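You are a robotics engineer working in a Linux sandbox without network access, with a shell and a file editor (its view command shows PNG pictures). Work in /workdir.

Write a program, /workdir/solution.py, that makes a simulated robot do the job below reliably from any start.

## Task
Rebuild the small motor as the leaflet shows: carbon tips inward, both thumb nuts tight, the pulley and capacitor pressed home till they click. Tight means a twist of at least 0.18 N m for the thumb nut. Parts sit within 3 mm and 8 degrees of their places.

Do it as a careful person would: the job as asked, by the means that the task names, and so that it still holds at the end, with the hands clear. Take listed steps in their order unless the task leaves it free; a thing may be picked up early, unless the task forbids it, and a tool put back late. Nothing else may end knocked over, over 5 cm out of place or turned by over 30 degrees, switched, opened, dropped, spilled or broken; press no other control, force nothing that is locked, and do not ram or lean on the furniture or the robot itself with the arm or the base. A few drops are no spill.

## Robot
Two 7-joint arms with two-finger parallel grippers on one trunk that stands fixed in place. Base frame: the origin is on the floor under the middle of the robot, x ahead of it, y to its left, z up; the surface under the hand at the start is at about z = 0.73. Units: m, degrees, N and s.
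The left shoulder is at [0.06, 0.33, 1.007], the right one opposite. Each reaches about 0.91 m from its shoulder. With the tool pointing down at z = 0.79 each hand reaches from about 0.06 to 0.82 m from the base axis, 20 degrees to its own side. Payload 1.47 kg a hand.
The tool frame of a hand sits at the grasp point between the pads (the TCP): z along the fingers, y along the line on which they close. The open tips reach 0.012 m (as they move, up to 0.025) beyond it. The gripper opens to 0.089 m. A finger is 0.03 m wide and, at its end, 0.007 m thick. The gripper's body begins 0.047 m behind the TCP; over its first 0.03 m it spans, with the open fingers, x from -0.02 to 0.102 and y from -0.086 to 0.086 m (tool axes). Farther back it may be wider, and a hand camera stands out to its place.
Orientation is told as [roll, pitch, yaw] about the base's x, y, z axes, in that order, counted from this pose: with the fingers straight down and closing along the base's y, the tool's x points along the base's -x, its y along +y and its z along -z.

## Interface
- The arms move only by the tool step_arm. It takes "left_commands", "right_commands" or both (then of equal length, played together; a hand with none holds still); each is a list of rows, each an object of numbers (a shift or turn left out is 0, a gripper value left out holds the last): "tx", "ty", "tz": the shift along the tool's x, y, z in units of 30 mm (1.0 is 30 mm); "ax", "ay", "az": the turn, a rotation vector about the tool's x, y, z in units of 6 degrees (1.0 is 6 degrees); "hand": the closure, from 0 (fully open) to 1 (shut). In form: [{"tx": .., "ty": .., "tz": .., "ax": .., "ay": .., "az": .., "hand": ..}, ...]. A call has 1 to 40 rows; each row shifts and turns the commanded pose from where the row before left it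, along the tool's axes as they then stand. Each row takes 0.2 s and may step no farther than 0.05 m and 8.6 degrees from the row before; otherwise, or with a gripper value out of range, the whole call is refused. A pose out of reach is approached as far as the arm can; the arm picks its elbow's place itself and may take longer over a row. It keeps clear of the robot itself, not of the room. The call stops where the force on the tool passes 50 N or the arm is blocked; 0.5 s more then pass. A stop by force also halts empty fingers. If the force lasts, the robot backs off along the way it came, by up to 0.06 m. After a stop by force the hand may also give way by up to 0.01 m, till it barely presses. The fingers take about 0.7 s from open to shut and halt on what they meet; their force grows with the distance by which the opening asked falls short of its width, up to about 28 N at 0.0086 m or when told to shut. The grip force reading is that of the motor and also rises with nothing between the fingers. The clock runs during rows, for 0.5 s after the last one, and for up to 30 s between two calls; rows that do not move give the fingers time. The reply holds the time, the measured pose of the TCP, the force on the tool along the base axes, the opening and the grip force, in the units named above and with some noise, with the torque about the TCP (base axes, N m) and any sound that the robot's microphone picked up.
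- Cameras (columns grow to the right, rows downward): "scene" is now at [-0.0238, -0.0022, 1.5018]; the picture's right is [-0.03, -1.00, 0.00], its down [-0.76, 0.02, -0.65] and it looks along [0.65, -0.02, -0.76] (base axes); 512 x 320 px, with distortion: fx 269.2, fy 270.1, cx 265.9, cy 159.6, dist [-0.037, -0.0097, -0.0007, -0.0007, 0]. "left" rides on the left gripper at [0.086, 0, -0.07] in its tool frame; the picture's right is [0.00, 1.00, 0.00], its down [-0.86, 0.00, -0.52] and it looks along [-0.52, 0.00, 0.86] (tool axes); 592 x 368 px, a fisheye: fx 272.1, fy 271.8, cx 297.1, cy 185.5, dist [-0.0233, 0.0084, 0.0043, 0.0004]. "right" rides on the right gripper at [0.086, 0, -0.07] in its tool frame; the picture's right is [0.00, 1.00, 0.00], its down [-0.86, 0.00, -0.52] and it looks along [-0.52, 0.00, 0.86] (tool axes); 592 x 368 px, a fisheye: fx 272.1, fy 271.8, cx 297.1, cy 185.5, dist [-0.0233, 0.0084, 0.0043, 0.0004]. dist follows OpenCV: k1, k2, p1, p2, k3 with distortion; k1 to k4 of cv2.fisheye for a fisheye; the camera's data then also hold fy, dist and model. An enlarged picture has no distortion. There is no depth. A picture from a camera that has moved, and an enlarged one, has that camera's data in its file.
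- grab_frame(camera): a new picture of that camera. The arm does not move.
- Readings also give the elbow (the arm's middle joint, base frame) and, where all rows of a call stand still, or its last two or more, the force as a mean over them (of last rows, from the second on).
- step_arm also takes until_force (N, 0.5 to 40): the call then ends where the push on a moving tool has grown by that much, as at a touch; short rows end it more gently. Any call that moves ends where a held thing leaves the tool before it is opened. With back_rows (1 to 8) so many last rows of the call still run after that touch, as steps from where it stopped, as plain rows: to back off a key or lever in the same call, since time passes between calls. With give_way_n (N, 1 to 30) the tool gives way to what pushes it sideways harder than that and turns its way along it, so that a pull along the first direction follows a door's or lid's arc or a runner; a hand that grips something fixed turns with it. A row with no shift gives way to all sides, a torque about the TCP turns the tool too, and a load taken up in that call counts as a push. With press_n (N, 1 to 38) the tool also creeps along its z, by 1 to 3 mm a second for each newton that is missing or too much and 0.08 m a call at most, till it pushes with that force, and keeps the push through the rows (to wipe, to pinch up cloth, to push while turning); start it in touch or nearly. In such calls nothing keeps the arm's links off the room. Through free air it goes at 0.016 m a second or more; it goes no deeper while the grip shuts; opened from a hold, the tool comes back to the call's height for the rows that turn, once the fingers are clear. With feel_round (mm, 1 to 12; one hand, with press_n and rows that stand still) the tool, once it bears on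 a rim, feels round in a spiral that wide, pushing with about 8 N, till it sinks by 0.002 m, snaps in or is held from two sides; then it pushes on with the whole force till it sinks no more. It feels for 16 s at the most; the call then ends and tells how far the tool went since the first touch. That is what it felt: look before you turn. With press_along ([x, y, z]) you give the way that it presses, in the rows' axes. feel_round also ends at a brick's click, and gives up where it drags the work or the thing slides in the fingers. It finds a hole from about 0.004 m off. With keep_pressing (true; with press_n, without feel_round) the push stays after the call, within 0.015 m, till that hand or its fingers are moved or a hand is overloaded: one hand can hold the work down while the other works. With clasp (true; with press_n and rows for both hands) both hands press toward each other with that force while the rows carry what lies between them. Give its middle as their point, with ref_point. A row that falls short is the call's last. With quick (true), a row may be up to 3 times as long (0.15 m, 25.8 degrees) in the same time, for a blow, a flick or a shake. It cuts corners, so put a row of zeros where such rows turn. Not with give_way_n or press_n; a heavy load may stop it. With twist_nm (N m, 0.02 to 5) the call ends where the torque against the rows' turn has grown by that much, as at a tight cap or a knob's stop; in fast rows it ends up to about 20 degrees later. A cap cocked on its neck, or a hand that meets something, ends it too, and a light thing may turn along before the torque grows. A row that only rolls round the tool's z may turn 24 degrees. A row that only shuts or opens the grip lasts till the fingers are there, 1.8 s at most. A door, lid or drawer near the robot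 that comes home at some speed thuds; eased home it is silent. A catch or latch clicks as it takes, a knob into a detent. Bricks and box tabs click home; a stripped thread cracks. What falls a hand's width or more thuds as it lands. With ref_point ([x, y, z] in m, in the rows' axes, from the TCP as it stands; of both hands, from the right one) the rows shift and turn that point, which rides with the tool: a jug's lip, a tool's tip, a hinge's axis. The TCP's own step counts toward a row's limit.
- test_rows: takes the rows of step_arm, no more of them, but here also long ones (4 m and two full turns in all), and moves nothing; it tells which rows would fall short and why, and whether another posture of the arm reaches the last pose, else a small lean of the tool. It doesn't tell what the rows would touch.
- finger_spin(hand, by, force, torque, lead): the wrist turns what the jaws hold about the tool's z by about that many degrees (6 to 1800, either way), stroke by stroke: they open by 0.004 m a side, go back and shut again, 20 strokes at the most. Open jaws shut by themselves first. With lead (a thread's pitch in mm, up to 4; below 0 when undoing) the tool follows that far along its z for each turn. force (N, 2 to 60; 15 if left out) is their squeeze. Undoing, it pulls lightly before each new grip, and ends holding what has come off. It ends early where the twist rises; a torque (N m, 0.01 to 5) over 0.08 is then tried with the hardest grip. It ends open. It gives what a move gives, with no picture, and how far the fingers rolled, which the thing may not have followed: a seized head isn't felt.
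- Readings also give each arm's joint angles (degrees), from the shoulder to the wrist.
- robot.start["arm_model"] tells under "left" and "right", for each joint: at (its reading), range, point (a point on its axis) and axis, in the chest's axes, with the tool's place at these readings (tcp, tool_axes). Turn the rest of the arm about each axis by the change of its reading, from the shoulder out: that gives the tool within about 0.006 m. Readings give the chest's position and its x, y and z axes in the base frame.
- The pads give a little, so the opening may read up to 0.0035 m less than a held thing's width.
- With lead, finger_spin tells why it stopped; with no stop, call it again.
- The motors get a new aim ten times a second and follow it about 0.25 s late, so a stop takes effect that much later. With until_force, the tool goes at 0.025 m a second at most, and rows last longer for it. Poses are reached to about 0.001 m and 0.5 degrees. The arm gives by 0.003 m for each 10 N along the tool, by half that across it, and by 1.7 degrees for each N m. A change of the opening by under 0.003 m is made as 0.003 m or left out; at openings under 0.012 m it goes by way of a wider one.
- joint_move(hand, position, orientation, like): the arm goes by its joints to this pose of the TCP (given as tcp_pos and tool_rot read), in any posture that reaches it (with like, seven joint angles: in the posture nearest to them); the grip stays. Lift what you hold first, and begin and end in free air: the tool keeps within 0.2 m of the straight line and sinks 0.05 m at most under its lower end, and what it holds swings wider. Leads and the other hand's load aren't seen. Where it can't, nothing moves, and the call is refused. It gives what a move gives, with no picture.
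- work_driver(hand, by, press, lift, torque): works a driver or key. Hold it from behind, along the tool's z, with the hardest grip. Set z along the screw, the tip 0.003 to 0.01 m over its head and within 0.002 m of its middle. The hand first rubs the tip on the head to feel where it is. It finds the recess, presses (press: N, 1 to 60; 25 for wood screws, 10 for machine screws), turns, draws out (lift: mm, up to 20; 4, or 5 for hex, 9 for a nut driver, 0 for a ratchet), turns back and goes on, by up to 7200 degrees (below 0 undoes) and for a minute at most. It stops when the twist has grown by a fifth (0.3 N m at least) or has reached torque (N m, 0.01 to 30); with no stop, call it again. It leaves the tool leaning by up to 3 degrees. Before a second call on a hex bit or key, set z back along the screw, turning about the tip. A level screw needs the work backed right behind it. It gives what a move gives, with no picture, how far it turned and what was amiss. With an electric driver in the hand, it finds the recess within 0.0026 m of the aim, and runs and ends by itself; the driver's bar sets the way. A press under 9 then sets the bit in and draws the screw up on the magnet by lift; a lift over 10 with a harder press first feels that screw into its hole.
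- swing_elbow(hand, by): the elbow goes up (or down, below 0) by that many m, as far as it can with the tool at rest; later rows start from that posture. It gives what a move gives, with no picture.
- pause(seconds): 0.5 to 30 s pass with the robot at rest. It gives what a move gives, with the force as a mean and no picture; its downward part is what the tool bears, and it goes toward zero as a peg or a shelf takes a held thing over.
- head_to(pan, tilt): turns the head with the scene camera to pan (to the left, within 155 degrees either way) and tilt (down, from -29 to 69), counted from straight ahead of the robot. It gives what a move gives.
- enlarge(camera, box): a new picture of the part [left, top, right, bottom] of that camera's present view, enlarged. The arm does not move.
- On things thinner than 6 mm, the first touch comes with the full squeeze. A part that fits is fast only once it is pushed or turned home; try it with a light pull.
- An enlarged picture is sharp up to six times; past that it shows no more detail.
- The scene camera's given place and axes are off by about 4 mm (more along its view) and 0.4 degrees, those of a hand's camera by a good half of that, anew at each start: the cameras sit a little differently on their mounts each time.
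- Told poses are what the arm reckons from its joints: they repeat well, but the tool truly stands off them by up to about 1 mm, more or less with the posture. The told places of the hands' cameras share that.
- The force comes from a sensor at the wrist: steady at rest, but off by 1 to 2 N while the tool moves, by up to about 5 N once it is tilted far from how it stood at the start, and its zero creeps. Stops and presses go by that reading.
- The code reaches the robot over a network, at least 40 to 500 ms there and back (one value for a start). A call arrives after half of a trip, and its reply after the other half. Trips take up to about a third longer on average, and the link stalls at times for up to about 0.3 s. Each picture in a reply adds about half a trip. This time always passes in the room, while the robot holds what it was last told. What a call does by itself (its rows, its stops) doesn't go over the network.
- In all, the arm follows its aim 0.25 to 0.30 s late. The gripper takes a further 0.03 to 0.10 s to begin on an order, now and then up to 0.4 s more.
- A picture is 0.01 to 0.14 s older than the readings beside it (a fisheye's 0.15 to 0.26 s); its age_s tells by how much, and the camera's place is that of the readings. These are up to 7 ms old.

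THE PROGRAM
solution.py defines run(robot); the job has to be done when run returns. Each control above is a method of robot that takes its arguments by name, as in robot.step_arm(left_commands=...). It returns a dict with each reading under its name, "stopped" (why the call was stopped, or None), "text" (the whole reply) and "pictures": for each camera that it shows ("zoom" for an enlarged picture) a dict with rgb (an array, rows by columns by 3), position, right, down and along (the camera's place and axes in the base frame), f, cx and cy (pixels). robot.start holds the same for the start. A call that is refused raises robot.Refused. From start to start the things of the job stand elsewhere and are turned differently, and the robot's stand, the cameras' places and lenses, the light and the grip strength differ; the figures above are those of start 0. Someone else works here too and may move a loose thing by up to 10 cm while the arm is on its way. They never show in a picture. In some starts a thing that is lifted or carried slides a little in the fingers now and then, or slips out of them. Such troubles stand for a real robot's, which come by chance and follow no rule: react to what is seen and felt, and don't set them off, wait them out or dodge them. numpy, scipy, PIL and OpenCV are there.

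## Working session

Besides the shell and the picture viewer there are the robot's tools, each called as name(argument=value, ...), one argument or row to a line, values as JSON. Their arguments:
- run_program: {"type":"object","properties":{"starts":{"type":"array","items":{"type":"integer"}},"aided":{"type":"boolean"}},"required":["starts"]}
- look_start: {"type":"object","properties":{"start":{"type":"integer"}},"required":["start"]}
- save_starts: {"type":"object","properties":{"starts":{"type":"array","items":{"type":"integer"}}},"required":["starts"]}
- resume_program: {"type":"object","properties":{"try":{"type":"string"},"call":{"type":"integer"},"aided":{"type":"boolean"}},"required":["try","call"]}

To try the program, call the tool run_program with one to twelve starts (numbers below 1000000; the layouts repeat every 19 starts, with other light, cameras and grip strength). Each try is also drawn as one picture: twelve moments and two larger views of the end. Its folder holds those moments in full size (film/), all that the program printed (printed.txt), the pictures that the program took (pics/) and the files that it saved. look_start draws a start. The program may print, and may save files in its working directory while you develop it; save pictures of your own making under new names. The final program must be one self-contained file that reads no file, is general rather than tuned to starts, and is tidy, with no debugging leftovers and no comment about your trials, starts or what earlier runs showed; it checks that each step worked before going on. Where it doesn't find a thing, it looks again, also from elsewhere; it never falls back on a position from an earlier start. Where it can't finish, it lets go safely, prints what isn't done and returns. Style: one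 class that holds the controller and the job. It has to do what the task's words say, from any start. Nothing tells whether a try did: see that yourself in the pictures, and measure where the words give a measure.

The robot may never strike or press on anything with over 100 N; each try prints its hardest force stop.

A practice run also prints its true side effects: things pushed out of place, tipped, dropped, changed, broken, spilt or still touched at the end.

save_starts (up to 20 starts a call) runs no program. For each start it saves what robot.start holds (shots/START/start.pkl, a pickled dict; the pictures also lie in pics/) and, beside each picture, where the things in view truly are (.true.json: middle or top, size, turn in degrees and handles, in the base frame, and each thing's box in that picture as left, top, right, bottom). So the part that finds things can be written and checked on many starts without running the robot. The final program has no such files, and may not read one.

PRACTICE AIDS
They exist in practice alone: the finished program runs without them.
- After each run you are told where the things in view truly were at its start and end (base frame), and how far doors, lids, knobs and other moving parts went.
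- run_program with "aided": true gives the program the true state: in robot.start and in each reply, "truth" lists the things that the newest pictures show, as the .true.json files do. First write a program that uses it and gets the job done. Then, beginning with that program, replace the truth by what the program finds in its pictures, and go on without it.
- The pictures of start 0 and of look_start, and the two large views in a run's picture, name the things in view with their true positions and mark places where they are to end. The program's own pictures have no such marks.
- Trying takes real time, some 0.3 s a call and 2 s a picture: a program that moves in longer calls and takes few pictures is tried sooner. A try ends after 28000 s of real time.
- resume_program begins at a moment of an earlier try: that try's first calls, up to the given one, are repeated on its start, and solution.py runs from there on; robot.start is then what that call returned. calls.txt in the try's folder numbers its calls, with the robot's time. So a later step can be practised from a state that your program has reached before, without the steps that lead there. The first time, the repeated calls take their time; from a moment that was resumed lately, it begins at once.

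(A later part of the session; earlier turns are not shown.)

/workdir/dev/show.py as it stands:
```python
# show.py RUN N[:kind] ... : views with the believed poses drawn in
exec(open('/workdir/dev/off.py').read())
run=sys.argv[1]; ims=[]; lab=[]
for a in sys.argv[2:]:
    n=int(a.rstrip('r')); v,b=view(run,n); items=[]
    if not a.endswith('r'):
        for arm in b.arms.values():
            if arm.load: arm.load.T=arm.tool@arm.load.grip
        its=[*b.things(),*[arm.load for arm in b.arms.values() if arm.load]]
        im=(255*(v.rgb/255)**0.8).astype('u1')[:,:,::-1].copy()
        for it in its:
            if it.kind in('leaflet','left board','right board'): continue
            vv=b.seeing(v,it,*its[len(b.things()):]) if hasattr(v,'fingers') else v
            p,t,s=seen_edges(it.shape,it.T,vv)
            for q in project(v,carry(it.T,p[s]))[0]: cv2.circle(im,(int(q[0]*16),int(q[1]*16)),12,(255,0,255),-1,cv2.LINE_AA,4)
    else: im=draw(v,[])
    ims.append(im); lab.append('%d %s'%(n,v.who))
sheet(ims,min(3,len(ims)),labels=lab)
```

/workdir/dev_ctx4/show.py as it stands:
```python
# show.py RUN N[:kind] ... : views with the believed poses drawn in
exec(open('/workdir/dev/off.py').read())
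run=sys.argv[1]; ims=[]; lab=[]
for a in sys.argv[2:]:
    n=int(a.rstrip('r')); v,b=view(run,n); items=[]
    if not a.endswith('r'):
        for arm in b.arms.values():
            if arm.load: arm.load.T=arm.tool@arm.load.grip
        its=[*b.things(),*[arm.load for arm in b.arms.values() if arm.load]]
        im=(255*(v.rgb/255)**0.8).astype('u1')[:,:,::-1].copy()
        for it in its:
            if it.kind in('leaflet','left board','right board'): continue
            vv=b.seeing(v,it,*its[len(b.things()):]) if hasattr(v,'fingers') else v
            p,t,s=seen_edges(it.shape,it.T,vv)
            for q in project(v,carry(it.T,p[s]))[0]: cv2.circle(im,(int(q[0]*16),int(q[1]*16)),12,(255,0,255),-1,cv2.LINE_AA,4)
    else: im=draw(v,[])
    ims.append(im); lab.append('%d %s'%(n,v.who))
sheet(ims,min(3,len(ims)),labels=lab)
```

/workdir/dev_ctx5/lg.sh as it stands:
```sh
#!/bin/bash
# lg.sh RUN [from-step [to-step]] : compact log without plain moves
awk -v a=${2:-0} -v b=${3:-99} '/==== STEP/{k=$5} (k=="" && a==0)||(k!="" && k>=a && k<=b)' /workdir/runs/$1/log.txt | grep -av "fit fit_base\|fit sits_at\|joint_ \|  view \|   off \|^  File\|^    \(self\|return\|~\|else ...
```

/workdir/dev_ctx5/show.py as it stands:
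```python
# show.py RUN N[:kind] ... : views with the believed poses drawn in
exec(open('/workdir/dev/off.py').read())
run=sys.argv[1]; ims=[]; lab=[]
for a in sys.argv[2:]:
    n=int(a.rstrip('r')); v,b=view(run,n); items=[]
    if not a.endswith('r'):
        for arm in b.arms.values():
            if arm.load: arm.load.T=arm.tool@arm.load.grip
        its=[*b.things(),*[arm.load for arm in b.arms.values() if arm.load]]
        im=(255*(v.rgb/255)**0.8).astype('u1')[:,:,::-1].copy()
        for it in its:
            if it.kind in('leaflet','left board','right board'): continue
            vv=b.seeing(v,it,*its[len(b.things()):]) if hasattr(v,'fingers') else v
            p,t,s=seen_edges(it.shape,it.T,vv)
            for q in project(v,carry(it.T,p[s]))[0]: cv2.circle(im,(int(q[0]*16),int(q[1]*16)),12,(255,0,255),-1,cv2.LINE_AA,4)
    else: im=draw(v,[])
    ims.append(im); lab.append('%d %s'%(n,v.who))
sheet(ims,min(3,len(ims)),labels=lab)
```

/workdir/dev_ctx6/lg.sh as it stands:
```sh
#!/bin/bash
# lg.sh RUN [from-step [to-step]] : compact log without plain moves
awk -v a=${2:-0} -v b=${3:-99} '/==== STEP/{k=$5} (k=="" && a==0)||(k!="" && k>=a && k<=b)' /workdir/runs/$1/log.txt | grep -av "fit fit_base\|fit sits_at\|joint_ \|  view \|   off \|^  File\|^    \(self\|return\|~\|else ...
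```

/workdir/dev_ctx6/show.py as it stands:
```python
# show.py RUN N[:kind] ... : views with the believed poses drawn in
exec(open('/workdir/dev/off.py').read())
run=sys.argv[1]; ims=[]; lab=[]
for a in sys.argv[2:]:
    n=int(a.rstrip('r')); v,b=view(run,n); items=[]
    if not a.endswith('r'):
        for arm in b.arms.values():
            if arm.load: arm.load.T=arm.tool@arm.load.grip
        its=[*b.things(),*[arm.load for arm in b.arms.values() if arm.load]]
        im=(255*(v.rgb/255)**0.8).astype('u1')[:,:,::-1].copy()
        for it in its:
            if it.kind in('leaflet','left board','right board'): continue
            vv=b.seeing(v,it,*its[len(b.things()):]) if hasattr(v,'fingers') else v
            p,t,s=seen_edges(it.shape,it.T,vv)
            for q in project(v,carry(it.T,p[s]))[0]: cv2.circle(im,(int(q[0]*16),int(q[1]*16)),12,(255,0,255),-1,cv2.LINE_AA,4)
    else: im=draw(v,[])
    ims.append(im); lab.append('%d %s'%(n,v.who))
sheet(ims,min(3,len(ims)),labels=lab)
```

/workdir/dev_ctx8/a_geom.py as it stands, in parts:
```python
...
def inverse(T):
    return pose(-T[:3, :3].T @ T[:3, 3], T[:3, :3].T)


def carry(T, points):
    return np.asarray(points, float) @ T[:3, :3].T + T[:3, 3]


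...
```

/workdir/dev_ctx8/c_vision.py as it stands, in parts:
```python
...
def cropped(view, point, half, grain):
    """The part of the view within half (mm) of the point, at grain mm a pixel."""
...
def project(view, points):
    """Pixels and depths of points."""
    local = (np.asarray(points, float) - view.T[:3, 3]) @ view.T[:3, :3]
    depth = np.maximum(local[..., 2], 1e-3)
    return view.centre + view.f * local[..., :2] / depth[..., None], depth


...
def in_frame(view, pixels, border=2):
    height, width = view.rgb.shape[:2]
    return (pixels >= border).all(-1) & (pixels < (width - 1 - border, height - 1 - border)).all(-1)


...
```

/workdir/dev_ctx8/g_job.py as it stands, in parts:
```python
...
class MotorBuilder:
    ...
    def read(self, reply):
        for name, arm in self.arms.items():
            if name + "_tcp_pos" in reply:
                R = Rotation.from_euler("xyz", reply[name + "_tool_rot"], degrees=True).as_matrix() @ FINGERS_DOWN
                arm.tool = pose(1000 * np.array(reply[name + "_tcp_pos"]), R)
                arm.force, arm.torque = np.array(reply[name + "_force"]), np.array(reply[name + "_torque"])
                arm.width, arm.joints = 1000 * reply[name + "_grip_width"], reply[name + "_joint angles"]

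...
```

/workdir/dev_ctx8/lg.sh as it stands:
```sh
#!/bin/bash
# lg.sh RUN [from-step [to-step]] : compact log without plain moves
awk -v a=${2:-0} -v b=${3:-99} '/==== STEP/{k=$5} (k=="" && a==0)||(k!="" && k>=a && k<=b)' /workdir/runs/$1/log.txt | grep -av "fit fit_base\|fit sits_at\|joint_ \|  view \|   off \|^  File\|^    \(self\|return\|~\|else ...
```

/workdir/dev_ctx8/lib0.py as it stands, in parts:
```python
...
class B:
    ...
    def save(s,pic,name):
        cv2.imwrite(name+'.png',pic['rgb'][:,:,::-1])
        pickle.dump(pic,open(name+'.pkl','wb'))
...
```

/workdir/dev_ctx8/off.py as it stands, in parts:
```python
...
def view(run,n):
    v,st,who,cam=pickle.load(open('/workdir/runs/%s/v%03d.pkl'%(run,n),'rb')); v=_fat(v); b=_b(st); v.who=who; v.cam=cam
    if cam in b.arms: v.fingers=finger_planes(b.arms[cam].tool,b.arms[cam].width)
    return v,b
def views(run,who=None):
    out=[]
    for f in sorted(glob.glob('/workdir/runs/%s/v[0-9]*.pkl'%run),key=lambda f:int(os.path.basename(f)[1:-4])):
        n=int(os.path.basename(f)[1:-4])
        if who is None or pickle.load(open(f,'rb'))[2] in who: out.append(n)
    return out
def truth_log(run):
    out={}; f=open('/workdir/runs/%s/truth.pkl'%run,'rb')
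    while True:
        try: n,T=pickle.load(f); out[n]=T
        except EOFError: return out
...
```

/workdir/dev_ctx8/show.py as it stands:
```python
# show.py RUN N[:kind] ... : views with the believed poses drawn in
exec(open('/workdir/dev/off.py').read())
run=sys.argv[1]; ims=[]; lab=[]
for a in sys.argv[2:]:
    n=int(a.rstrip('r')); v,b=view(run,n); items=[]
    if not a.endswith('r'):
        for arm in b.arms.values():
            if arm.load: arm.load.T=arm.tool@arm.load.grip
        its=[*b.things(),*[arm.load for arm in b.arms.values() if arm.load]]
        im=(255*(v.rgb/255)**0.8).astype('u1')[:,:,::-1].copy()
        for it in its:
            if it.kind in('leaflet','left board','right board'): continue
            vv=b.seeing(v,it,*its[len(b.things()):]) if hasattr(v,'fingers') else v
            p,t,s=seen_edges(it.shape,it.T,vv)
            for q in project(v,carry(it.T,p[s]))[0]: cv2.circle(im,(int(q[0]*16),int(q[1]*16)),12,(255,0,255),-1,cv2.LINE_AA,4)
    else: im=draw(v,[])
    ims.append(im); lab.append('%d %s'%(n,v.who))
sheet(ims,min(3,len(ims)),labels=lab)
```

```bash
cd /workdir; cat dev/e_find.py
```

```text
# ---------------------------------------------------------------- finding things

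def paint_map(view, paint):
    """For each pixel, how surely it shows this paint and not the table or a board."""
    if paint not in view.cache:
        if "tones" not in view.cache:
            view.cache["tones"] = (tones(blurred(view, 0.7)) - view.tint).astype(np.float32)
        likeness = {name: np.exp(-0.5 * np.sum(((view.cache["tones"] - COLOURS[name][0]) / COLOURS[name][1]) ** 2, -1))
                    for name in {paint, "green", "wood"}}
        view.cache[paint] = (likeness[paint] / (sum(likeness.values()) + 0.1)).astype(np.float32)
    return view.cache[paint]


def edge_field(view, sigma):
    """The direction of the edges near each pixel, as a vector at twice their angle."""
    image = blurred(view, 0.7)
    gx, gy = (cv2.Sobel(image, cv2.CV_32F, *order) / 8 / (norm(image)[..., None] + 60) for order in ((1, 0), (0, 1)))
    field = np.dstack([np.sum(gx * gx - gy * gy, 2), np.sum(2 * gx * gy, 2), np.sum(gx * gx + gy * gy, 2)])
    field = cv2.GaussianBlur(field / np.sqrt(field[..., 2:] + 1e-5), (0, 0), sigma)
    return field[..., :2] / (field[..., 2:] + 0.015)


def thinned(values, most):
    return values[np.linspace(0, len(values) - 1, most).astype(int)] if len(values) > most else values


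def seen_spots(shape, T, view):
    """Pixels and paints of the shape's surface as the view should show it, each paint weighed by its area."""
    eye = carry(inverse(T), view.T[:3, 3])
    facing = np.sum(unit(eye - shape.spots) * shape.spot_normals, 1)
    chosen = thinned(np.flatnonzero(facing > 0.2), 120)
    chosen = chosen[~hidden(shape.spots[chosen], eye, shape.planes)]
    world = carry(T, shape.spots[chosen])
    pixels, paints = project(view, world)[0], shape.paints[chosen]
    shown = in_frame(view, pixels, 0) & ~hidden(world, view.T[:3, 3], view.blockers)
    weights = facing[chosen][shown] / np.sqrt(np.bincount(paints[shown], facing[chosen][shown])[paints[shown]])
    return pixels[shown], paints[shown], weights / max(weights.sum(), 1e-6)


def colour_match(shape, T, view):
    pixels, paints, weights = seen_spots(shape, T, view)
    columns, rows = np.round(pixels).astype(int).T
    return float(sum(paint_map(view, PAINTS[k])[rows, columns] @ (weights * (paints == k)) for k in set(paints)))


def spill(shape, T, view):
    """How much the shape's telling paint goes on beyond its outline, as it wouldn't round the real thing."""
    pixels, depth = project(view, carry(T, thinned(shape.skin, 300)))
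    mask = np.zeros(view.rgb.shape[:2], np.uint8)
    cv2.fillConvexPoly(mask, cv2.convexHull(np.round(pixels).astype(np.int32)), 1)
    away = cv2.distanceTransform(1 - mask, cv2.DIST_L2, 3) * depth.mean() / view.f
    ring = np.argwhere((away > 2) & (away < 5))
    if not len(ring):
        return 0.0
    ring = thinned(ring, 150)
    shown = ~hidden(view.T[:3, 3] + ray(view, ring[:, ::-1]) * (depth.max() + 60), view.T[:3, 3], view.blockers)
    return float(np.mean(paint_map(view, shape.mark)[tuple(ring.T)] * shown))


def attitudes(shape, step=7.5):
    """The rotations in which the shape may rest on a level top."""
    return [turn(Z, yaw) @ R for R, period in shape.rests for yaw in np.arange(0, max(period, 1), step)]


def foot(shape, T):
    """The height of the shape's lowest point."""
    return carry(T, shape.skin)[:, 2].min()


def tipped(R, yaws=(-12, 0, 12)):
    """R and the rotations near it in which a part leans on an edge, a peg or another part."""
    return [R] + [turn(turn(Z, way) @ X, tilt) @ turn(Z, yaw) @ R for tilt in (13, 27, 41) for way in range(0, 360, 45) for yaw in yaws]


def grain_for(shape):
    return float(max(np.clip(shape.radius / 22, 0.7, 1.8), shape.radius / 45))


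def match_templates(shape, view, point, level, spread, rotations, keep=3):
    """The poses within spread of the point, resting at this level, whose outlines and colours suit the view best."""
    grain = grain_for(shape)
    crop = cropped(view, point, 1.25 * shape.radius + spread + 4, grain)
    size, reach = len(crop.rgb), int(spread / grain)
    field = edge_field(crop, 1.1).reshape(-1, 2)
    field = field[:, 0] + 1j * field[:, 1]
    steps = np.array(list(itertools.product(range(-reach, reach + 1), repeat=2)))
    steps = steps[norm(steps) <= reach + 0.5]
    index = lambda pixels: np.clip(np.round(pixels).astype(int) @ (1, size) + (steps @ (1, size))[:, None], 0, size * size - 1)
    middle, found = np.full(2, (size - 1) / 2), []
    for R in rotations:
        height = level - np.min((shape.skin - shape.middle) @ R[2])
        T = pose(on_level(crop, middle, height) - R @ shape.middle, R)
        points, tangents, shown = seen_edges(shape, T, crop, 260)
        if shown.sum() < 10:
            continue
        world = carry(T, points[shown])
        normals = image_normals(crop, world, tangents[shown] @ R.T)[0] @ (1, 1j)
        scores = (field[index(project(crop, world)[0])] @ np.conj(normals ** 2).astype(np.complex64)).real / (len(world) + 8)
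        pixels, paints, weights = seen_spots(shape, T, crop)
        for k in set(paints):
            scores += 0.6 * paint_map(crop, PAINTS[k]).ravel()[index(pixels[paints == k])] @ weights[paints == k]
        best = scores.argmax()
        found.append((scores[best], pose(on_level(crop, middle + steps[best], height) - R @ shape.middle, R)))
    chosen = []
    for _, T in sorted(found, key=lambda entry: -entry[0]):
        if len(chosen) < keep and all(norm(difference(T, other)[3:]) > 0.3 for other in chosen):
            chosen.append(T)
    return chosen


def blobs(shape, view, level):
    """Where the shape's telling paint stands out in the view: points at this level, the strongest first."""
    scale = view.f / norm(on_level(view, view.centre, level) - view.T[:3, 3])
    paint = paint_map(view, shape.mark)
    sigma = max(1.0, 0.4 * min(shape.radius, 35) * scale)
    gathered = cv2.GaussianBlur(paint, (0, 0), sigma) - cv2.GaussianBlur(paint, (0, 0), 2.5 * sigma)
    rows, columns = np.nonzero((gathered == ndimage.maximum_filter(gathered, int(3 * sigma) | 1)) & (gathered > 0.045))
    return on_level(view, np.c_[columns, rows][np.argsort(-gathered[rows, columns])], level)


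def judge(shape, T, view):
    """How well the view bears out this pose: about 1 for a clear match, under 0.7 for none."""
    crop = cropped(view, carry(T, shape.middle), 1.25 * shape.radius + 6, 0.7 * grain_for(shape))
    points, tangents, shown = seen_edges(shape, T, crop)
    world = carry(T, points[shown])
    inside = in_frame(view, project(view, world)[0])
    if inside.sum() < 10:
        return 0.0
    normals = image_normals(crop, world, tangents[shown] @ T[:3, :3].T)[0] @ (1, 1j)
    field = sample(edge_field(crop, 0.9), project(crop, world)[0][:, None])[:, 0] @ (1, 1j)
    edges = np.sum((field * np.conj(normals ** 2)).real * inside) / (len(world) + 8)
    return float(edges + 0.6 * colour_match(shape, T, crop) - (0.6 * spill(shape, T, crop) if shape.mark else 0))


def settle(shape, T, view, prior):
    """A matched template drawn onto the picture's edges, and its score."""
    grain = grain_for(shape)
    crop = cropped(view, carry(T, shape.middle), 1.25 * shape.radius + 10, 0.5 * grain)
    T = fit_pose(shape, T, [crop], (2.5 * grain, 1.5 * grain, grain), prior).T
    return judge(shape, T, view), T


def still_there(shape, T, view):
    """Whether the view bears out the shape where it was found before."""
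    middle = carry(T, shape.middle)
    if not in_frame(view, project(view, middle)[0]):
        return False
    score, now = settle(shape, T, view, belief((3, 3, 1), 3))
    return score > 0.75 and norm(carry(now, shape.middle) - middle) < 5


def table_outline(view, level):
    """The corners of the table top, which shows as the largest field of green and wood."""
    mask = (paint_map(view, "green") + paint_map(view, "wood") > 0.6).astype(np.uint8)
    _, labels, stats, _ = cv2.connectedComponentsWithStats(cv2.morphologyEx(mask, cv2.MORPH_OPEN, np.ones((3, 3))))
    green = np.bincount(labels.ravel(), (paint_map(view, "green") > 0.6).ravel())
    pixels = np.argwhere(np.isin(labels, 1 + np.flatnonzero(green[1:] > 0.1 * green[1:].max())))[:, ::-1]
    return cv2.boxPoints(cv2.minAreaRect(on_level(view, pixels, level)[:, :2].astype(np.float32)))


def find_fixtures(view, level):
    """The poses of the two boards, the base between them and the leaflet behind it; None where one doesn't show."""
    mask = cv2.morphologyEx((paint_map(view, "wood") > 0.5).astype(np.uint8), cv2.MORPH_OPEN, np.ones((5, 5)))
    _, _, stats, middles = cv2.connectedComponentsWithStats(mask)
    table = table_outline(view, level)
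    middles = [p for p in on_level(view, middles[1 + np.argsort(-stats[1:, 4])], level) if within(table, p) > 60][:2]
    if len(middles) < 2:
        return None
    left, right = sorted(middles, key=lambda p: -p[1])
    facing = [turn(Z, yaw) for yaw in np.arange(-135, -44, 3)]
    searches = {"left board": (left, 60, facing), "right board": (right, 60, facing),
                "base": ((left + right) / 2 + 40 * Z, 130, [turn(Z, yaw) for yaw in range(0, 360, 6)]),
                "leaflet": ((left + right) / 2 + (320, 0, 130), 260, [R @ turn(Z, 90) @ turn(X, 90) for R in facing])}
    found = {}
    for name, (point, spread, rotations) in searches.items():
        starts = match_templates(SHAPES[name], view, point, level, spread, rotations, 2)
        found[name] = max((settle(SHAPES[name], T, view, belief((15, 15, 0.5), 0.1, 5)) for T in starts), key=lambda entry: entry[0])
    return found


def within(polygon, point):
    """How far inside the polygon the point lies, seen from above."""
    return cv2.pointPolygonTest(np.asarray(polygon, np.float32), (float(point[0]), float(point[1])), True)


def find_kind(shape, view, level_at, allowed):
    """Scores and poses of all that could be this part; level_at gives the height of the ground, allowed sifts places."""
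    found, tried = [], []
    lift = min(shape.middle[2], 60 if shape.radius > 60 else 35)
    for seed in blobs(shape, view, level_at(on_level(view, view.centre, TABLE)) + lift):
        if len(tried) >= 14 or not allowed(seed) or any(norm(seed - other) < 0.5 * shape.radius for other in tried):
            continue
        tried.append(seed)
        for T in match_templates(shape, view, seed, level_at(seed), 0.6 * shape.radius + 3, attitudes(shape), 2):
            score, T = settle(shape, T, view, belief((8, 8, 1), 6, 8))
            if allowed(carry(T, shape.middle)):
                found.append((score, T))
    return found


def find_leaning(shape, T, view):
    """Scores and poses of the shape where it leans on something, near a pose in which it matches poorly."""
    starts = match_templates(shape, view, carry(T, shape.middle), foot(shape, T), 0.3 * shape.radius + 3, tipped(T[:3, :3]))
    return [settle(shape, start, view, belief((8, 8, 2), 8)) for start in starts]


def same_place(shape, T, other_shape, other_T, eye):
    """Whether two finds are two readings of one thing: they lie in one another, or in one line of sight."""
    middle, other = carry(T, shape.middle), carry(other_T, other_shape.middle)
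    if norm(middle - other) > shape.radius + other_shape.radius + 10:
        return False
    inside = depth_in(planes_at(other_T, other_shape.planes), carry(T, thinned(shape.skin, 100))).max(1) > -0.5
    aside = norm(np.cross(unit(middle - eye), other - middle))
    return inside.mean() > 0.35 or aside < 0.55 * min(shape.radius, other_shape.radius)


def sharp_fit(shape, T, views, prior, anchor=None, reaches=(2.0, 1.2, 0.7, 0.45)):
    """A pose fitted to close views, with a score that counts colours and edges alike."""
    middle = carry(T, shape.middle)
    crops = [cropped(view, middle, 1.25 * shape.radius + 8, max(shape.radius / 170, project(view, middle)[1] / view.f)) for view in views]
    fit = fit_pose(shape, T, crops, reaches, prior, anchor)
    fit.score = 0.6 * np.mean([judge(shape, fit.T, view) for view in views]) + 0.6 * fit.support
    return fit


def explained(shape, T, view):
    """The length (mm) of the picture's edges that the shape accounts for in this pose."""
    grain = 0.35 * grain_for(shape)
    crop = cropped(view, carry(T, shape.middle), 1.25 * shape.radius + 4, grain)
    ridges = cv2.Canny(np.uint8(110 * np.log1p(np.clip(blurred(crop, 1.0), 0, 255) / 30)), 14, 28, L2gradient=True)
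    points, tangents, shown = seen_edges(shape, T, crop)
    ends = project(crop, carry(T, points[shown, None] + tangents[shown, None] * [[-1.2], [1.2]]))[0]
    mask = cv2.polylines(np.zeros_like(ridges), np.round(ends).astype(np.int32), False, 1, 3)
    return grain * np.count_nonzero(ridges * mask)


def best_reading(shape, fits, view):
    """Of several fits to one thing, that which suits the view and leaves the least of it unexplained."""
    lengths = np.array([explained(shape, fit.T, view) for fit in fits])
    return fits[np.argmax([fit.score for fit in fits] + 0.8 * lengths / max(lengths.max(), 1))]


def locate(shape, view, point, level, spread):
    """The best fit of the shape within spread of the point in a close view; or None."""
    starts = match_templates(shape, view, point, level, spread, attitudes(shape), 4)
    for T in list(starts):
        turned = any(period for R, period in shape.rests if angle_between(R[2], T[2, :3]) < 45)
        starts += match_templates(shape, view, carry(T, shape.middle), level, 5, tipped(T[:3, :3], (-12, 0, 12) if turned else (0,)), 2)
    settled = sorted((settle(shape, T, view, belief(6, 12)) for T in starts), key=lambda entry: -entry[0])
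    fits = [sharp_fit(shape, T, [view], belief(6, 12)) for _, T in settled[:4]]
    if not fits:
        return None
    T = best_reading(shape, fits, view).T
    fits.append(sharp_fit(shape, levelled(shape, T, np.inf), [view], belief(6, 3)))
    for R in [turn(Z, flip) @ turn(Y, roll) for flip in (0, 180) for roll in (0, 90, 180, 270)][1:]:
        other_way = match_templates(shape, view, carry(T, shape.middle), foot(shape, T), 7, [T[:3, :3] @ R], 1)
        fits += [sharp_fit(shape, start, [view], belief(6, 12)) for start in other_way]
    return best_reading(shape, fits, view)


def sight_spread(view, point, across, along):
    """The covariance of a point seen from the view; across is in mm, along a share of the distance."""
    sight = (point - view.T[:3, 3]) * along
    return np.outer(sight, sight) + across ** 2 * np.eye(3)


def trusted(shape, fit, view, along):
    """The information of a fit about the shape's middle, less what small errors of the shape and the camera spoil."""
    lever = np.eye(6)
    lever[:3, 3:] = np.cross(np.eye(3), fit.T[:3, :3] @ shape.middle).T
    spread = lever @ np.linalg.inv(fit.information) @ lever.T + np.diag([0, 0, 0, 1, 1, 1]) * (0.2 / shape.radius) ** 2
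    spread[:3, :3] += sight_spread(view, carry(fit.T, shape.middle), 0.1, along)
    return np.linalg.inv(spread)


def follow_up(shape, T, view, spread):
    """The best fit of the shape in a close view, given its pose to within spread and a few degrees."""
    refine = lambda start: sharp_fit(shape, start, [view], belief(6, 2.5), reaches=(2.5, 2.0, 1.2, 0.7, 0.45))
    fits = [refine(T)]
    for rise in (0, 5, -5, 10, -10):
        starts = match_templates(shape, view, carry(T, shape.middle) + rise * Z, foot(shape, T) + rise, spread, [T[:3, :3]], 1)
        fits += [refine(start) for start in starts]
        if max(fit.support for fit in fits) > 0.8:
            break
    return max(fits, key=lambda fit: fit.score)


def fit_held(shape, T, view, pinch):
    """The best fit of a part that may have swung or slid between the pads; pinch is their frame, with y across them."""
    moved = lambda swing, slide=0: shifted(pinch @ pose(R=turn(Y, swing)) @ inverse(pinch) @ T, -slide * Z)
    refine = lambda start, play: sharp_fit(shape, start, [view], belief_about(pinch, start, (3, 0.8, 3), (0.8, play, 0.8)),
                                           reaches=(2.5, 2, 1.2, 0.7, 0.45))
    best = refine(T, 1.0)
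    merit = lambda fit: fit.score + fit.support
    if best.support < 0.88:
        starts = match_templates(shape, view, carry(T, shape.middle), foot(shape, T), 6, [T[:3, :3]])
        best = max([best] + [refine(start, 1.0) for start in starts], key=merit)
    if best.support < 0.88:
        best = max([best] + [refine(moved(*move), 3) for move in itertools.product((0, -1.5, 1.5, -5, 5), (0, 3, 6))], key=merit)
    if best.support < 0.65:
        rotations = [moved(swing)[:3, :3] for swing in range(-36, 37, 4)]
        starts = match_templates(shape, view, carry(T, shape.middle), foot(shape, T), 0.3 * shape.radius + 6, rotations)
        best = max([best] + [refine(start, 5) for start in starts], key=merit)
    return best


def sits_at(shape, T, views):
    """Whether the views show the part seated at T, and not above it, askew or not at all; only two can tell aside from above."""
    middle, stereo = carry(T, shape.middle), len(views) > 1
    starts = [shifted(T, rise * Z) for rise in (0, 3, 6)]
    if stereo:
        starts += [pose(middle + 2 * Z, turn(axis, tilt)) @ pose(-middle) @ T for axis in T[:3, :2].T for tilt in (9, -9)]
    fits = [sharp_fit(shape, start, views, belief((1.5, 1.5, 2.5), 5) if stereo else belief((0.4, 0.4, 2.5), 2.5)) for start in starts]
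    rise = lambda fit: carry(fit.T, shape.middle)[2] - middle[2]
    fit = max(fits, key=lambda fit: fit.score - (0.005 if stereo else 0.025) * abs(rise(fit)))
    return fit.score > 0.72 and rise(fit) < (1.9 if stereo else 2.8) and angle_between(fit.T[:3, 2], T[:3, 2]) < 4.5


def levelled(shape, T, most=1.2):
    """T set exactly as the shape rests on a level top, if that moves its rim by so many mm at most."""
    ups = [R[2] for R, _ in shape.rests] + [Z, -Z]
    if any(period == ROUND for _, period in shape.rests):
        ups.append(unit(T[2, :3] * (1, 1, 0) + 1e-9))
    up = min(ups, key=lambda way: angle_between(way, T[2, :3]))
    if np.radians(angle_between(up, T[2, :3])) * shape.radius > most:
        return T
    middle = carry(T, shape.middle)
    return pose(middle, aligning(T[:3, :3] @ up, Z)) @ pose(-middle) @ T
```

```bash
cd /workdir; W=170 dev/lg.sh 024_start79 12 13 | grep -av "spots" | head -70; python dev/show.py 024_start79 367 397 415 423 429 435 >/dev/null 2>&1; ls -la /tmp/m.png
```

```text
[358 1094] ==== STEP 12 washer call 358 
[360 1103] note washer sc1.16 [593.3 -285.7 748.2] z[0. -0. 1.] ERR[0.3 -0.7 0.2] tilt 0.0/0
[362 1109] note washer sc1.13 [593.7 -285.4 748.2] z[0. -0. 1.] ERR[0.7 -0.4 0.2] tilt 0.0/0
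[364 1118] note washer sc1.20 [593.4 -285.2 748.2] z[0. -0. 1.] ERR[0.4 -0.2 0.2] tilt 0.0/0
[366 1128] note washer sc1.14 [593.7 -285.5 748.2] z[0. 0. 1.] ERR[0.7 -0.5 0.2] tilt 0.0/0
[368 1138] note washer sc1.20 [593.4 -285.5 748.2] z[0. -0. 1.] ERR[0.4 -0.5 0.2] tilt 0.0/0
[368 1138] !!!! SETBACK the washer does not lie as it did
[368 1138] ==== STEP 12 washer call 368 recover
[373 1151] PARTS 1s washer 0.93 [593 -285 748] up1.0; washer 0.91 [593 -335 748] up1.0;
[373 1151] ==== STEP 12 washer call 373 
[375 1163] note washer sc1.21 [594.2 -284.9 748.2] z[-0. -0. 1.] ERR[1.2 0.1 0.2] tilt 0.0/0
[377 1169] note washer sc1.19 [593.6 -284.9 748.2] z[0. -0. 1.] ERR[0.6 0.1 0.2] tilt 0.0/0
[377 1169] plan washer 4.4 right w 20 [-7. 0. 26.] yaw-91 lean15 roll-0 c0.9 l0.0 | yaw-135 lean15 roll0 c1.4 l2.8 
[379 1174] step_a r 8 {'until_force': 6} [593.5 -277.9 772.9] F [-1. -0.5 -0.3]  w28.5 
[382 1181] step_a r 1 [617.9 -179.9 931. ] F [-0.9 -0.5 -0.1]  w30.0 heard: thud
[383 1182] !!!! SETBACK test drop at 0.36
[383 1182] ==== STEP 12 washer call 383 recover
[387 1190] PARTS 1s washer 0.92 [593 -335 748] up1.0; washer 0.84 [802 239 731] up1.0;
[387 1190] ==== STEP 12 washer call 387 
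[389 1200] note washer sc1.18 [593.1 -334.1 748.2] z[-0. 0. -1.] ERR[0.1 0.9 0.2] tilt 180.0/0
[391 1211] note washer sc1.15 [593.4 -335.1 748.2] z[-0. -0. -1.] ERR[0.4 -0.1 0.2] tilt 180.0/0
[391 1211] plan washer 4.1 right w 20 [-4. 0. 23.] yaw-269 lean15 roll0 c0.9 l0.0 | yaw-135 lean15 roll0 c2.4 l6.1 
[393 1217] step_a r 9 {'until_force': 6} [593.6 -339.4 769.5] F [-0.4 -1.1 -0.4]  w28.9 
[397 1225] held sup0.98 sc1.17
[397 1225] sight washer [-2. 0.7 -0.3] [0.1 0.4 0. ] ERR[-0.5 -0.7 -0.7] tilt 179.8/4
[399 1231] step_a r 4 {'until_force': 8} [659.8 -4.6 897. ] F [-0.6 -0.5 -0.2]  w19.5 
[403 1238] step_a r 8 {'until_force': 6} [659.3 -4.6 888. ] F [-2.6 -1.7 3.5]  w19.5 
[403 1238] SHORT 8.4 gate 11.6 end 6.1 dF [-1.8 -1. 3.8]
[405 1240] held sup0.89 sc1.05
[405 1240] sight washer [-1.9 0.7 -0.2] [0.1 0.4 0. ] ERR[-0.1 -0.3 -0.5] tilt 179.5/4
[409 1248] step_a r 8 {'until_force': 6} [658.7 -5.2 885.6] F [-0.8 -0.5 0.8]  w19.5 
[409 1248] SHORT 6.0 gate 11.6 end 6.1 dF [-0.1 0. 1.2]
[412 1251] SITS True 1 ERR[0.2 0.4 0.2] tilt 179.9/0
[412 1251] ==== STEP 13 washer call 412 
[416 1265] locate sc0.49 sup0.36
[416 1265] !!!! SETBACK the washer is not where it was
[416 1265] ==== STEP 13 washer call 416 recover
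[420 1271] PARTS 1s washer 0.73 [802 239 731] up1.0;
[420 1271] ==== STEP 13 washer call 420 
[422 1282] locate sc0.80 sup0.52
[422 1282] note washer sc0.80 [796. 233.7 735. ] z[0.2 0.22 0.96] ERR[141. 243.7 -123. ] tilt 17.1/0
[424 1288] follow sc0.52 sup0.48
[424 1288] !!!! SETBACK the washer does not lie as it did
[424 1288] ==== STEP 13 washer call 424 recover
[428 1294] PARTS 1s washer 0.74 [802 238 731] up1.0;
[428 1294] ==== STEP 13 washer call 428 
[430 1304] locate sc0.00 sup0.00
[430 1304] !!!! SETBACK the washer is not where it was
[430 1304] ==== STEP 13 washer call 430 recover
[434 1310] PARTS 2s washer 0.68 [515 -315 740] up1.0;
[436 1320] locate sc0.65 sup0.40
[436 1320] !!!! SETBACK the washer is not where it was
[439 1332] SITS False 1 ERR[-1. -79.9 0.3] tilt 0.0/0
[439 1332] locate sc0.50 sup0.32
[439 1332] PARTS 2s
[439 1332] PARTS 3s
[442 1350] SITS False 1 ERR[0.5 -78.9 0.5] tilt 0.1/0
[442 1350] locate sc0.60 sup0.38
[442 1350] PARTS 0s washer 0.97 [588 168 745] up1.0;
[442 1350] PARTS 1s washer 0.97 [588 168 745] up1.0;
[442 1350] ==== STEP 13 washer call 442 
[445 1362] locate sc0.01 sup0.00
[445 1362] !!!! SETBACK the washer is not where it was
[445 1362] ==== STEP 13 washer call 445 recover
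[449 1367] PARTS 1s washer 0.67 [514 -264 742] up1.0;
[451 1377] locate sc0.68 sup0.39
[451 1377] !!!! SETBACK the washer is not where it was
[454 1390] SITS False 1 ERR[-0.9 -80. 0.3] tilt 0.0/0
[454 1390] locate sc0.52 sup0.36
[454 1390] PARTS 2s
-rw-r--r-- 1 agent agent 1231331 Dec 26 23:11 /tmp/m.png
```

```bash
cd /workdir; grep -a "plan washer" runs/024_start79/log.txt | head -9 | sed 's/  */ /g'; python dev/show.py 024_start79 385 386 387 397 405 2>&1 | tail -3; ls runs/024_start79 | grep "v38\|v41\|v42"; sed -n '/STEP 13 washer call 442/,$p' runs/024_start79/log.txt | grep -a "PARTS.*washer\|SETB" | cut -c1-120
```

```text
[358 1094] plan washer 4.0 right w 20 [-4. 0. 23.] yaw-240 lean14 roll-1 c0.7 l0.0 | yaw-135 lean15 roll0 c2.4 l6.1 
[358 1094] plan washer 4.1 right w 20 [-4. 0. 23.] yaw-239 lean19 roll-7 c0.9 l0.0 | yaw-135 lean15 roll0 c2.4 l6.1 
[358 1094] plan washer 4.0 right w 20 [-4. 0. 23.] yaw-240 lean14 roll-1 c0.7 l0.0 | yaw-135 lean15 roll0 c2.4 l6.1 
[360 1103] plan washer 4.0 right w 20 [-4. 0. 23.] yaw-238 lean15 roll0 c0.7 l0.0 | yaw-135 lean15 roll0 c2.4 l6.1 
[362 1109] plan washer 5.6 right w 20 [-4. 0. 23.] yaw-88 lean15 roll-0 c2.4 l0.0 | yaw-135 lean15 roll0 c2.4 l6.1 
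[364 1118] plan washer 5.5 right w 20 [-4. 0. 23.] yaw-238 lean15 roll0 c2.2 l0.0 | yaw-135 lean15 roll0 c2.4 l6.1 
[366 1128] plan washer 5.6 right w 20 [-4. 0. 23.] yaw-88 lean15 roll-0 c2.4 l0.0 | yaw-135 lean15 roll0 c2.4 l6.1 
[368 1138] plan washer 5.5 right w 20 [-4. 0. 23.] yaw-238 lean15 roll-0 c2.2 l0.0 | yaw-135 lean15 roll0 c2.4 l6.1 
[373 1151] plan washer 4.1 right w 20 [-4. 0. 23.] yaw-90 lean15 roll1 c0.9 l0.0 | yaw-135 lean15 roll0 c2.4 l6.1 
v385.pkl
v386.pkl
v387.pkl
v389.pkl
v412.pkl
v416.pkl
v418.pkl
v419.pkl
v420.pkl
v422.pkl
v424.pkl
v426.pkl
v427.pkl
v428.pkl
[445 1362] !!!! SETBACK the washer is not where it was
[449 1367] PARTS 1s washer 0.67 [ 514 -264  742] up1.0;
[451 1377] !!!! SETBACK the washer is not where it was
[457 1409] PARTS 1s washer 0.94 [ 789 -138  746] up1.0;
[457 1409] PARTS 1s washer 0.94 [ 789 -138  746] up1.0;
[459 1416] !!!! SETBACK the washer is not where it was
[463 1424] PARTS 1s washer 0.65 [517 210 740] up1.0;
[465 1434] !!!! SETBACK the washer is not where it was
[467 1442] PARTS 0s washer 0.96 [ 708 -217  745] up1.0;
[467 1442] PARTS 0s washer 0.96 [ 708 -217  745] up1.0;
[471 1456] !!!! SETBACK the washer is not where it was
[475 1461] PARTS 1s washer 0.66 [802 238 731] up1.0;
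[477 1471] !!!! SETBACK the washer is not where it was
[479 1476] PARTS 0s washer 1.10 [ 534 -182  746] up1.0;
[479 1476] PARTS 0s washer 1.10 [ 534 -182  746] up1.0;
[482 1489] !!!! SETBACK the washer is not where it was
[486 1495] PARTS 1s washer 0.64 [517 231 740] up1.0;
[488 1503] !!!! SETBACK the washer is not where it was
[490 1509] PARTS 0s washer 0.95 [ 535 -180  746] up1.0;
[490 1509] PARTS 0s washer 0.95 [ 535 -180  746] up1.0;
[493 1523] !!!! SETBACK the washer is not where it was
[497 1528] PARTS 1s washer 0.63 [517 255 740] up1.0;
[499 1537] !!!! SETBACK the washer is not where it was
[504 1559] PARTS 1s washer 0.92 [588 168 745] up1.0;
[504 1559] PARTS 1s washer 0.92 [588 168 745] up1.0;
[507 1572] !!!! SETBACK the washer is not where it was
[511 1578] PARTS 1s washer 0.60 [ 514 -356  740] up1.0;
[513 1586] !!!! SETBACK the washer is not where it was
[516 1596] PARTS 0s washer 0.86 [ 708 -216  745] up1.0;
[516 1596] PARTS 1s washer 0.86 [ 708 -216  745] up1.0;
[519 1609] !!!! SETBACK the washer is not where it was
```

```bash
cd /workdir; cat > /tmp/t2.py <<'EOF'
exec(open('/workdir/dev/off.py').read())
from PIL import Image
run='024_start79'; P=np.array([618,-191,748.]); ims=[]
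for n in views(run):
    if n<383: continue
    v,b=view(run,n); px,d=project(v,P)
    if in_frame(v,px,15) and d>50:
        c=cropped(v,P,45,0.3); ims.append((n,v.who,c.rgb.clip(0,255).astype('u1')))
print([(n,w) for n,w,_ in ims])
sel=ims[:2]+[i for i in ims if i[1]!='survey' and i[1]!='<listcomp>'][:4]
Image.fromarray(np.hstack([i[2] for i in sel])).save('/tmp/m.png')
print(carry(inverse(b.fixtures['right board'].T),P))
TL=truth_log(run)
for n in sorted(TL):
    if 380<n<392: print(n,[(t['centre'],t['tilt']) for t in TL[n] if t['name']=='washer'])
EOF
python /tmp/t2.py
```

```text
[(386, 'recover'), (387, 'recover'), (396, 'register'), (412, 'register'), (419, 'recover'), (420, 'recover'), (427, 'recover'), (428, 'recover'), (433, 'recover'), (434, 'recover'), (439, 'register'), (448, 'recover'), (449, 'recover'), (462, 'recover'), (463, 'recover'), (467, 'register'), (474, 'recover'), (475, 'recover'), (479, 'register'), (482, 'inspect'), (485, 'recover'), (486, 'recover'), (490, 'register'), (493, 'inspect'), (496, 'recover'), (497, 'recover'), (510, 'recover'), (511, 'recover'), (516, 'register'), (519, 'inspect')]
[-118.78787644  -26.23133724    8.80791472]
381 [([0.618, -0.187, 0.906], 1), ([0.593, -0.335, 0.748], 0)]
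382 [([0.618, -0.191, 0.748], 90), ([0.593, -0.335, 0.748], 0)]
383 [([0.618, -0.191, 0.748], 90), ([0.593, -0.335, 0.748], 0)]
384 [([0.618, -0.191, 0.748], 90), ([0.593, -0.335, 0.748], 0)]
385 [([0.618, -0.191, 0.748], 90), ([0.593, -0.335, 0.748], 0)]
386 [([0.618, -0.191, 0.748], 90), ([0.593, -0.335, 0.748], 0)]
387 [([0.618, -0.191, 0.748], 90), ([0.593, -0.335, 0.748], 0)]
388 [([0.618, -0.191, 0.748], 90), ([0.593, -0.335, 0.748], 0)]
389 [([0.618, -0.191, 0.748], 90), ([0.593, -0.335, 0.748], 0)]
390 [([0.618, -0.191, 0.748], 90), ([0.593, -0.335, 0.748], 0)]
391 [([0.618, -0.191, 0.748], 90), ([0.593, -0.335, 0.748], 0)]
```

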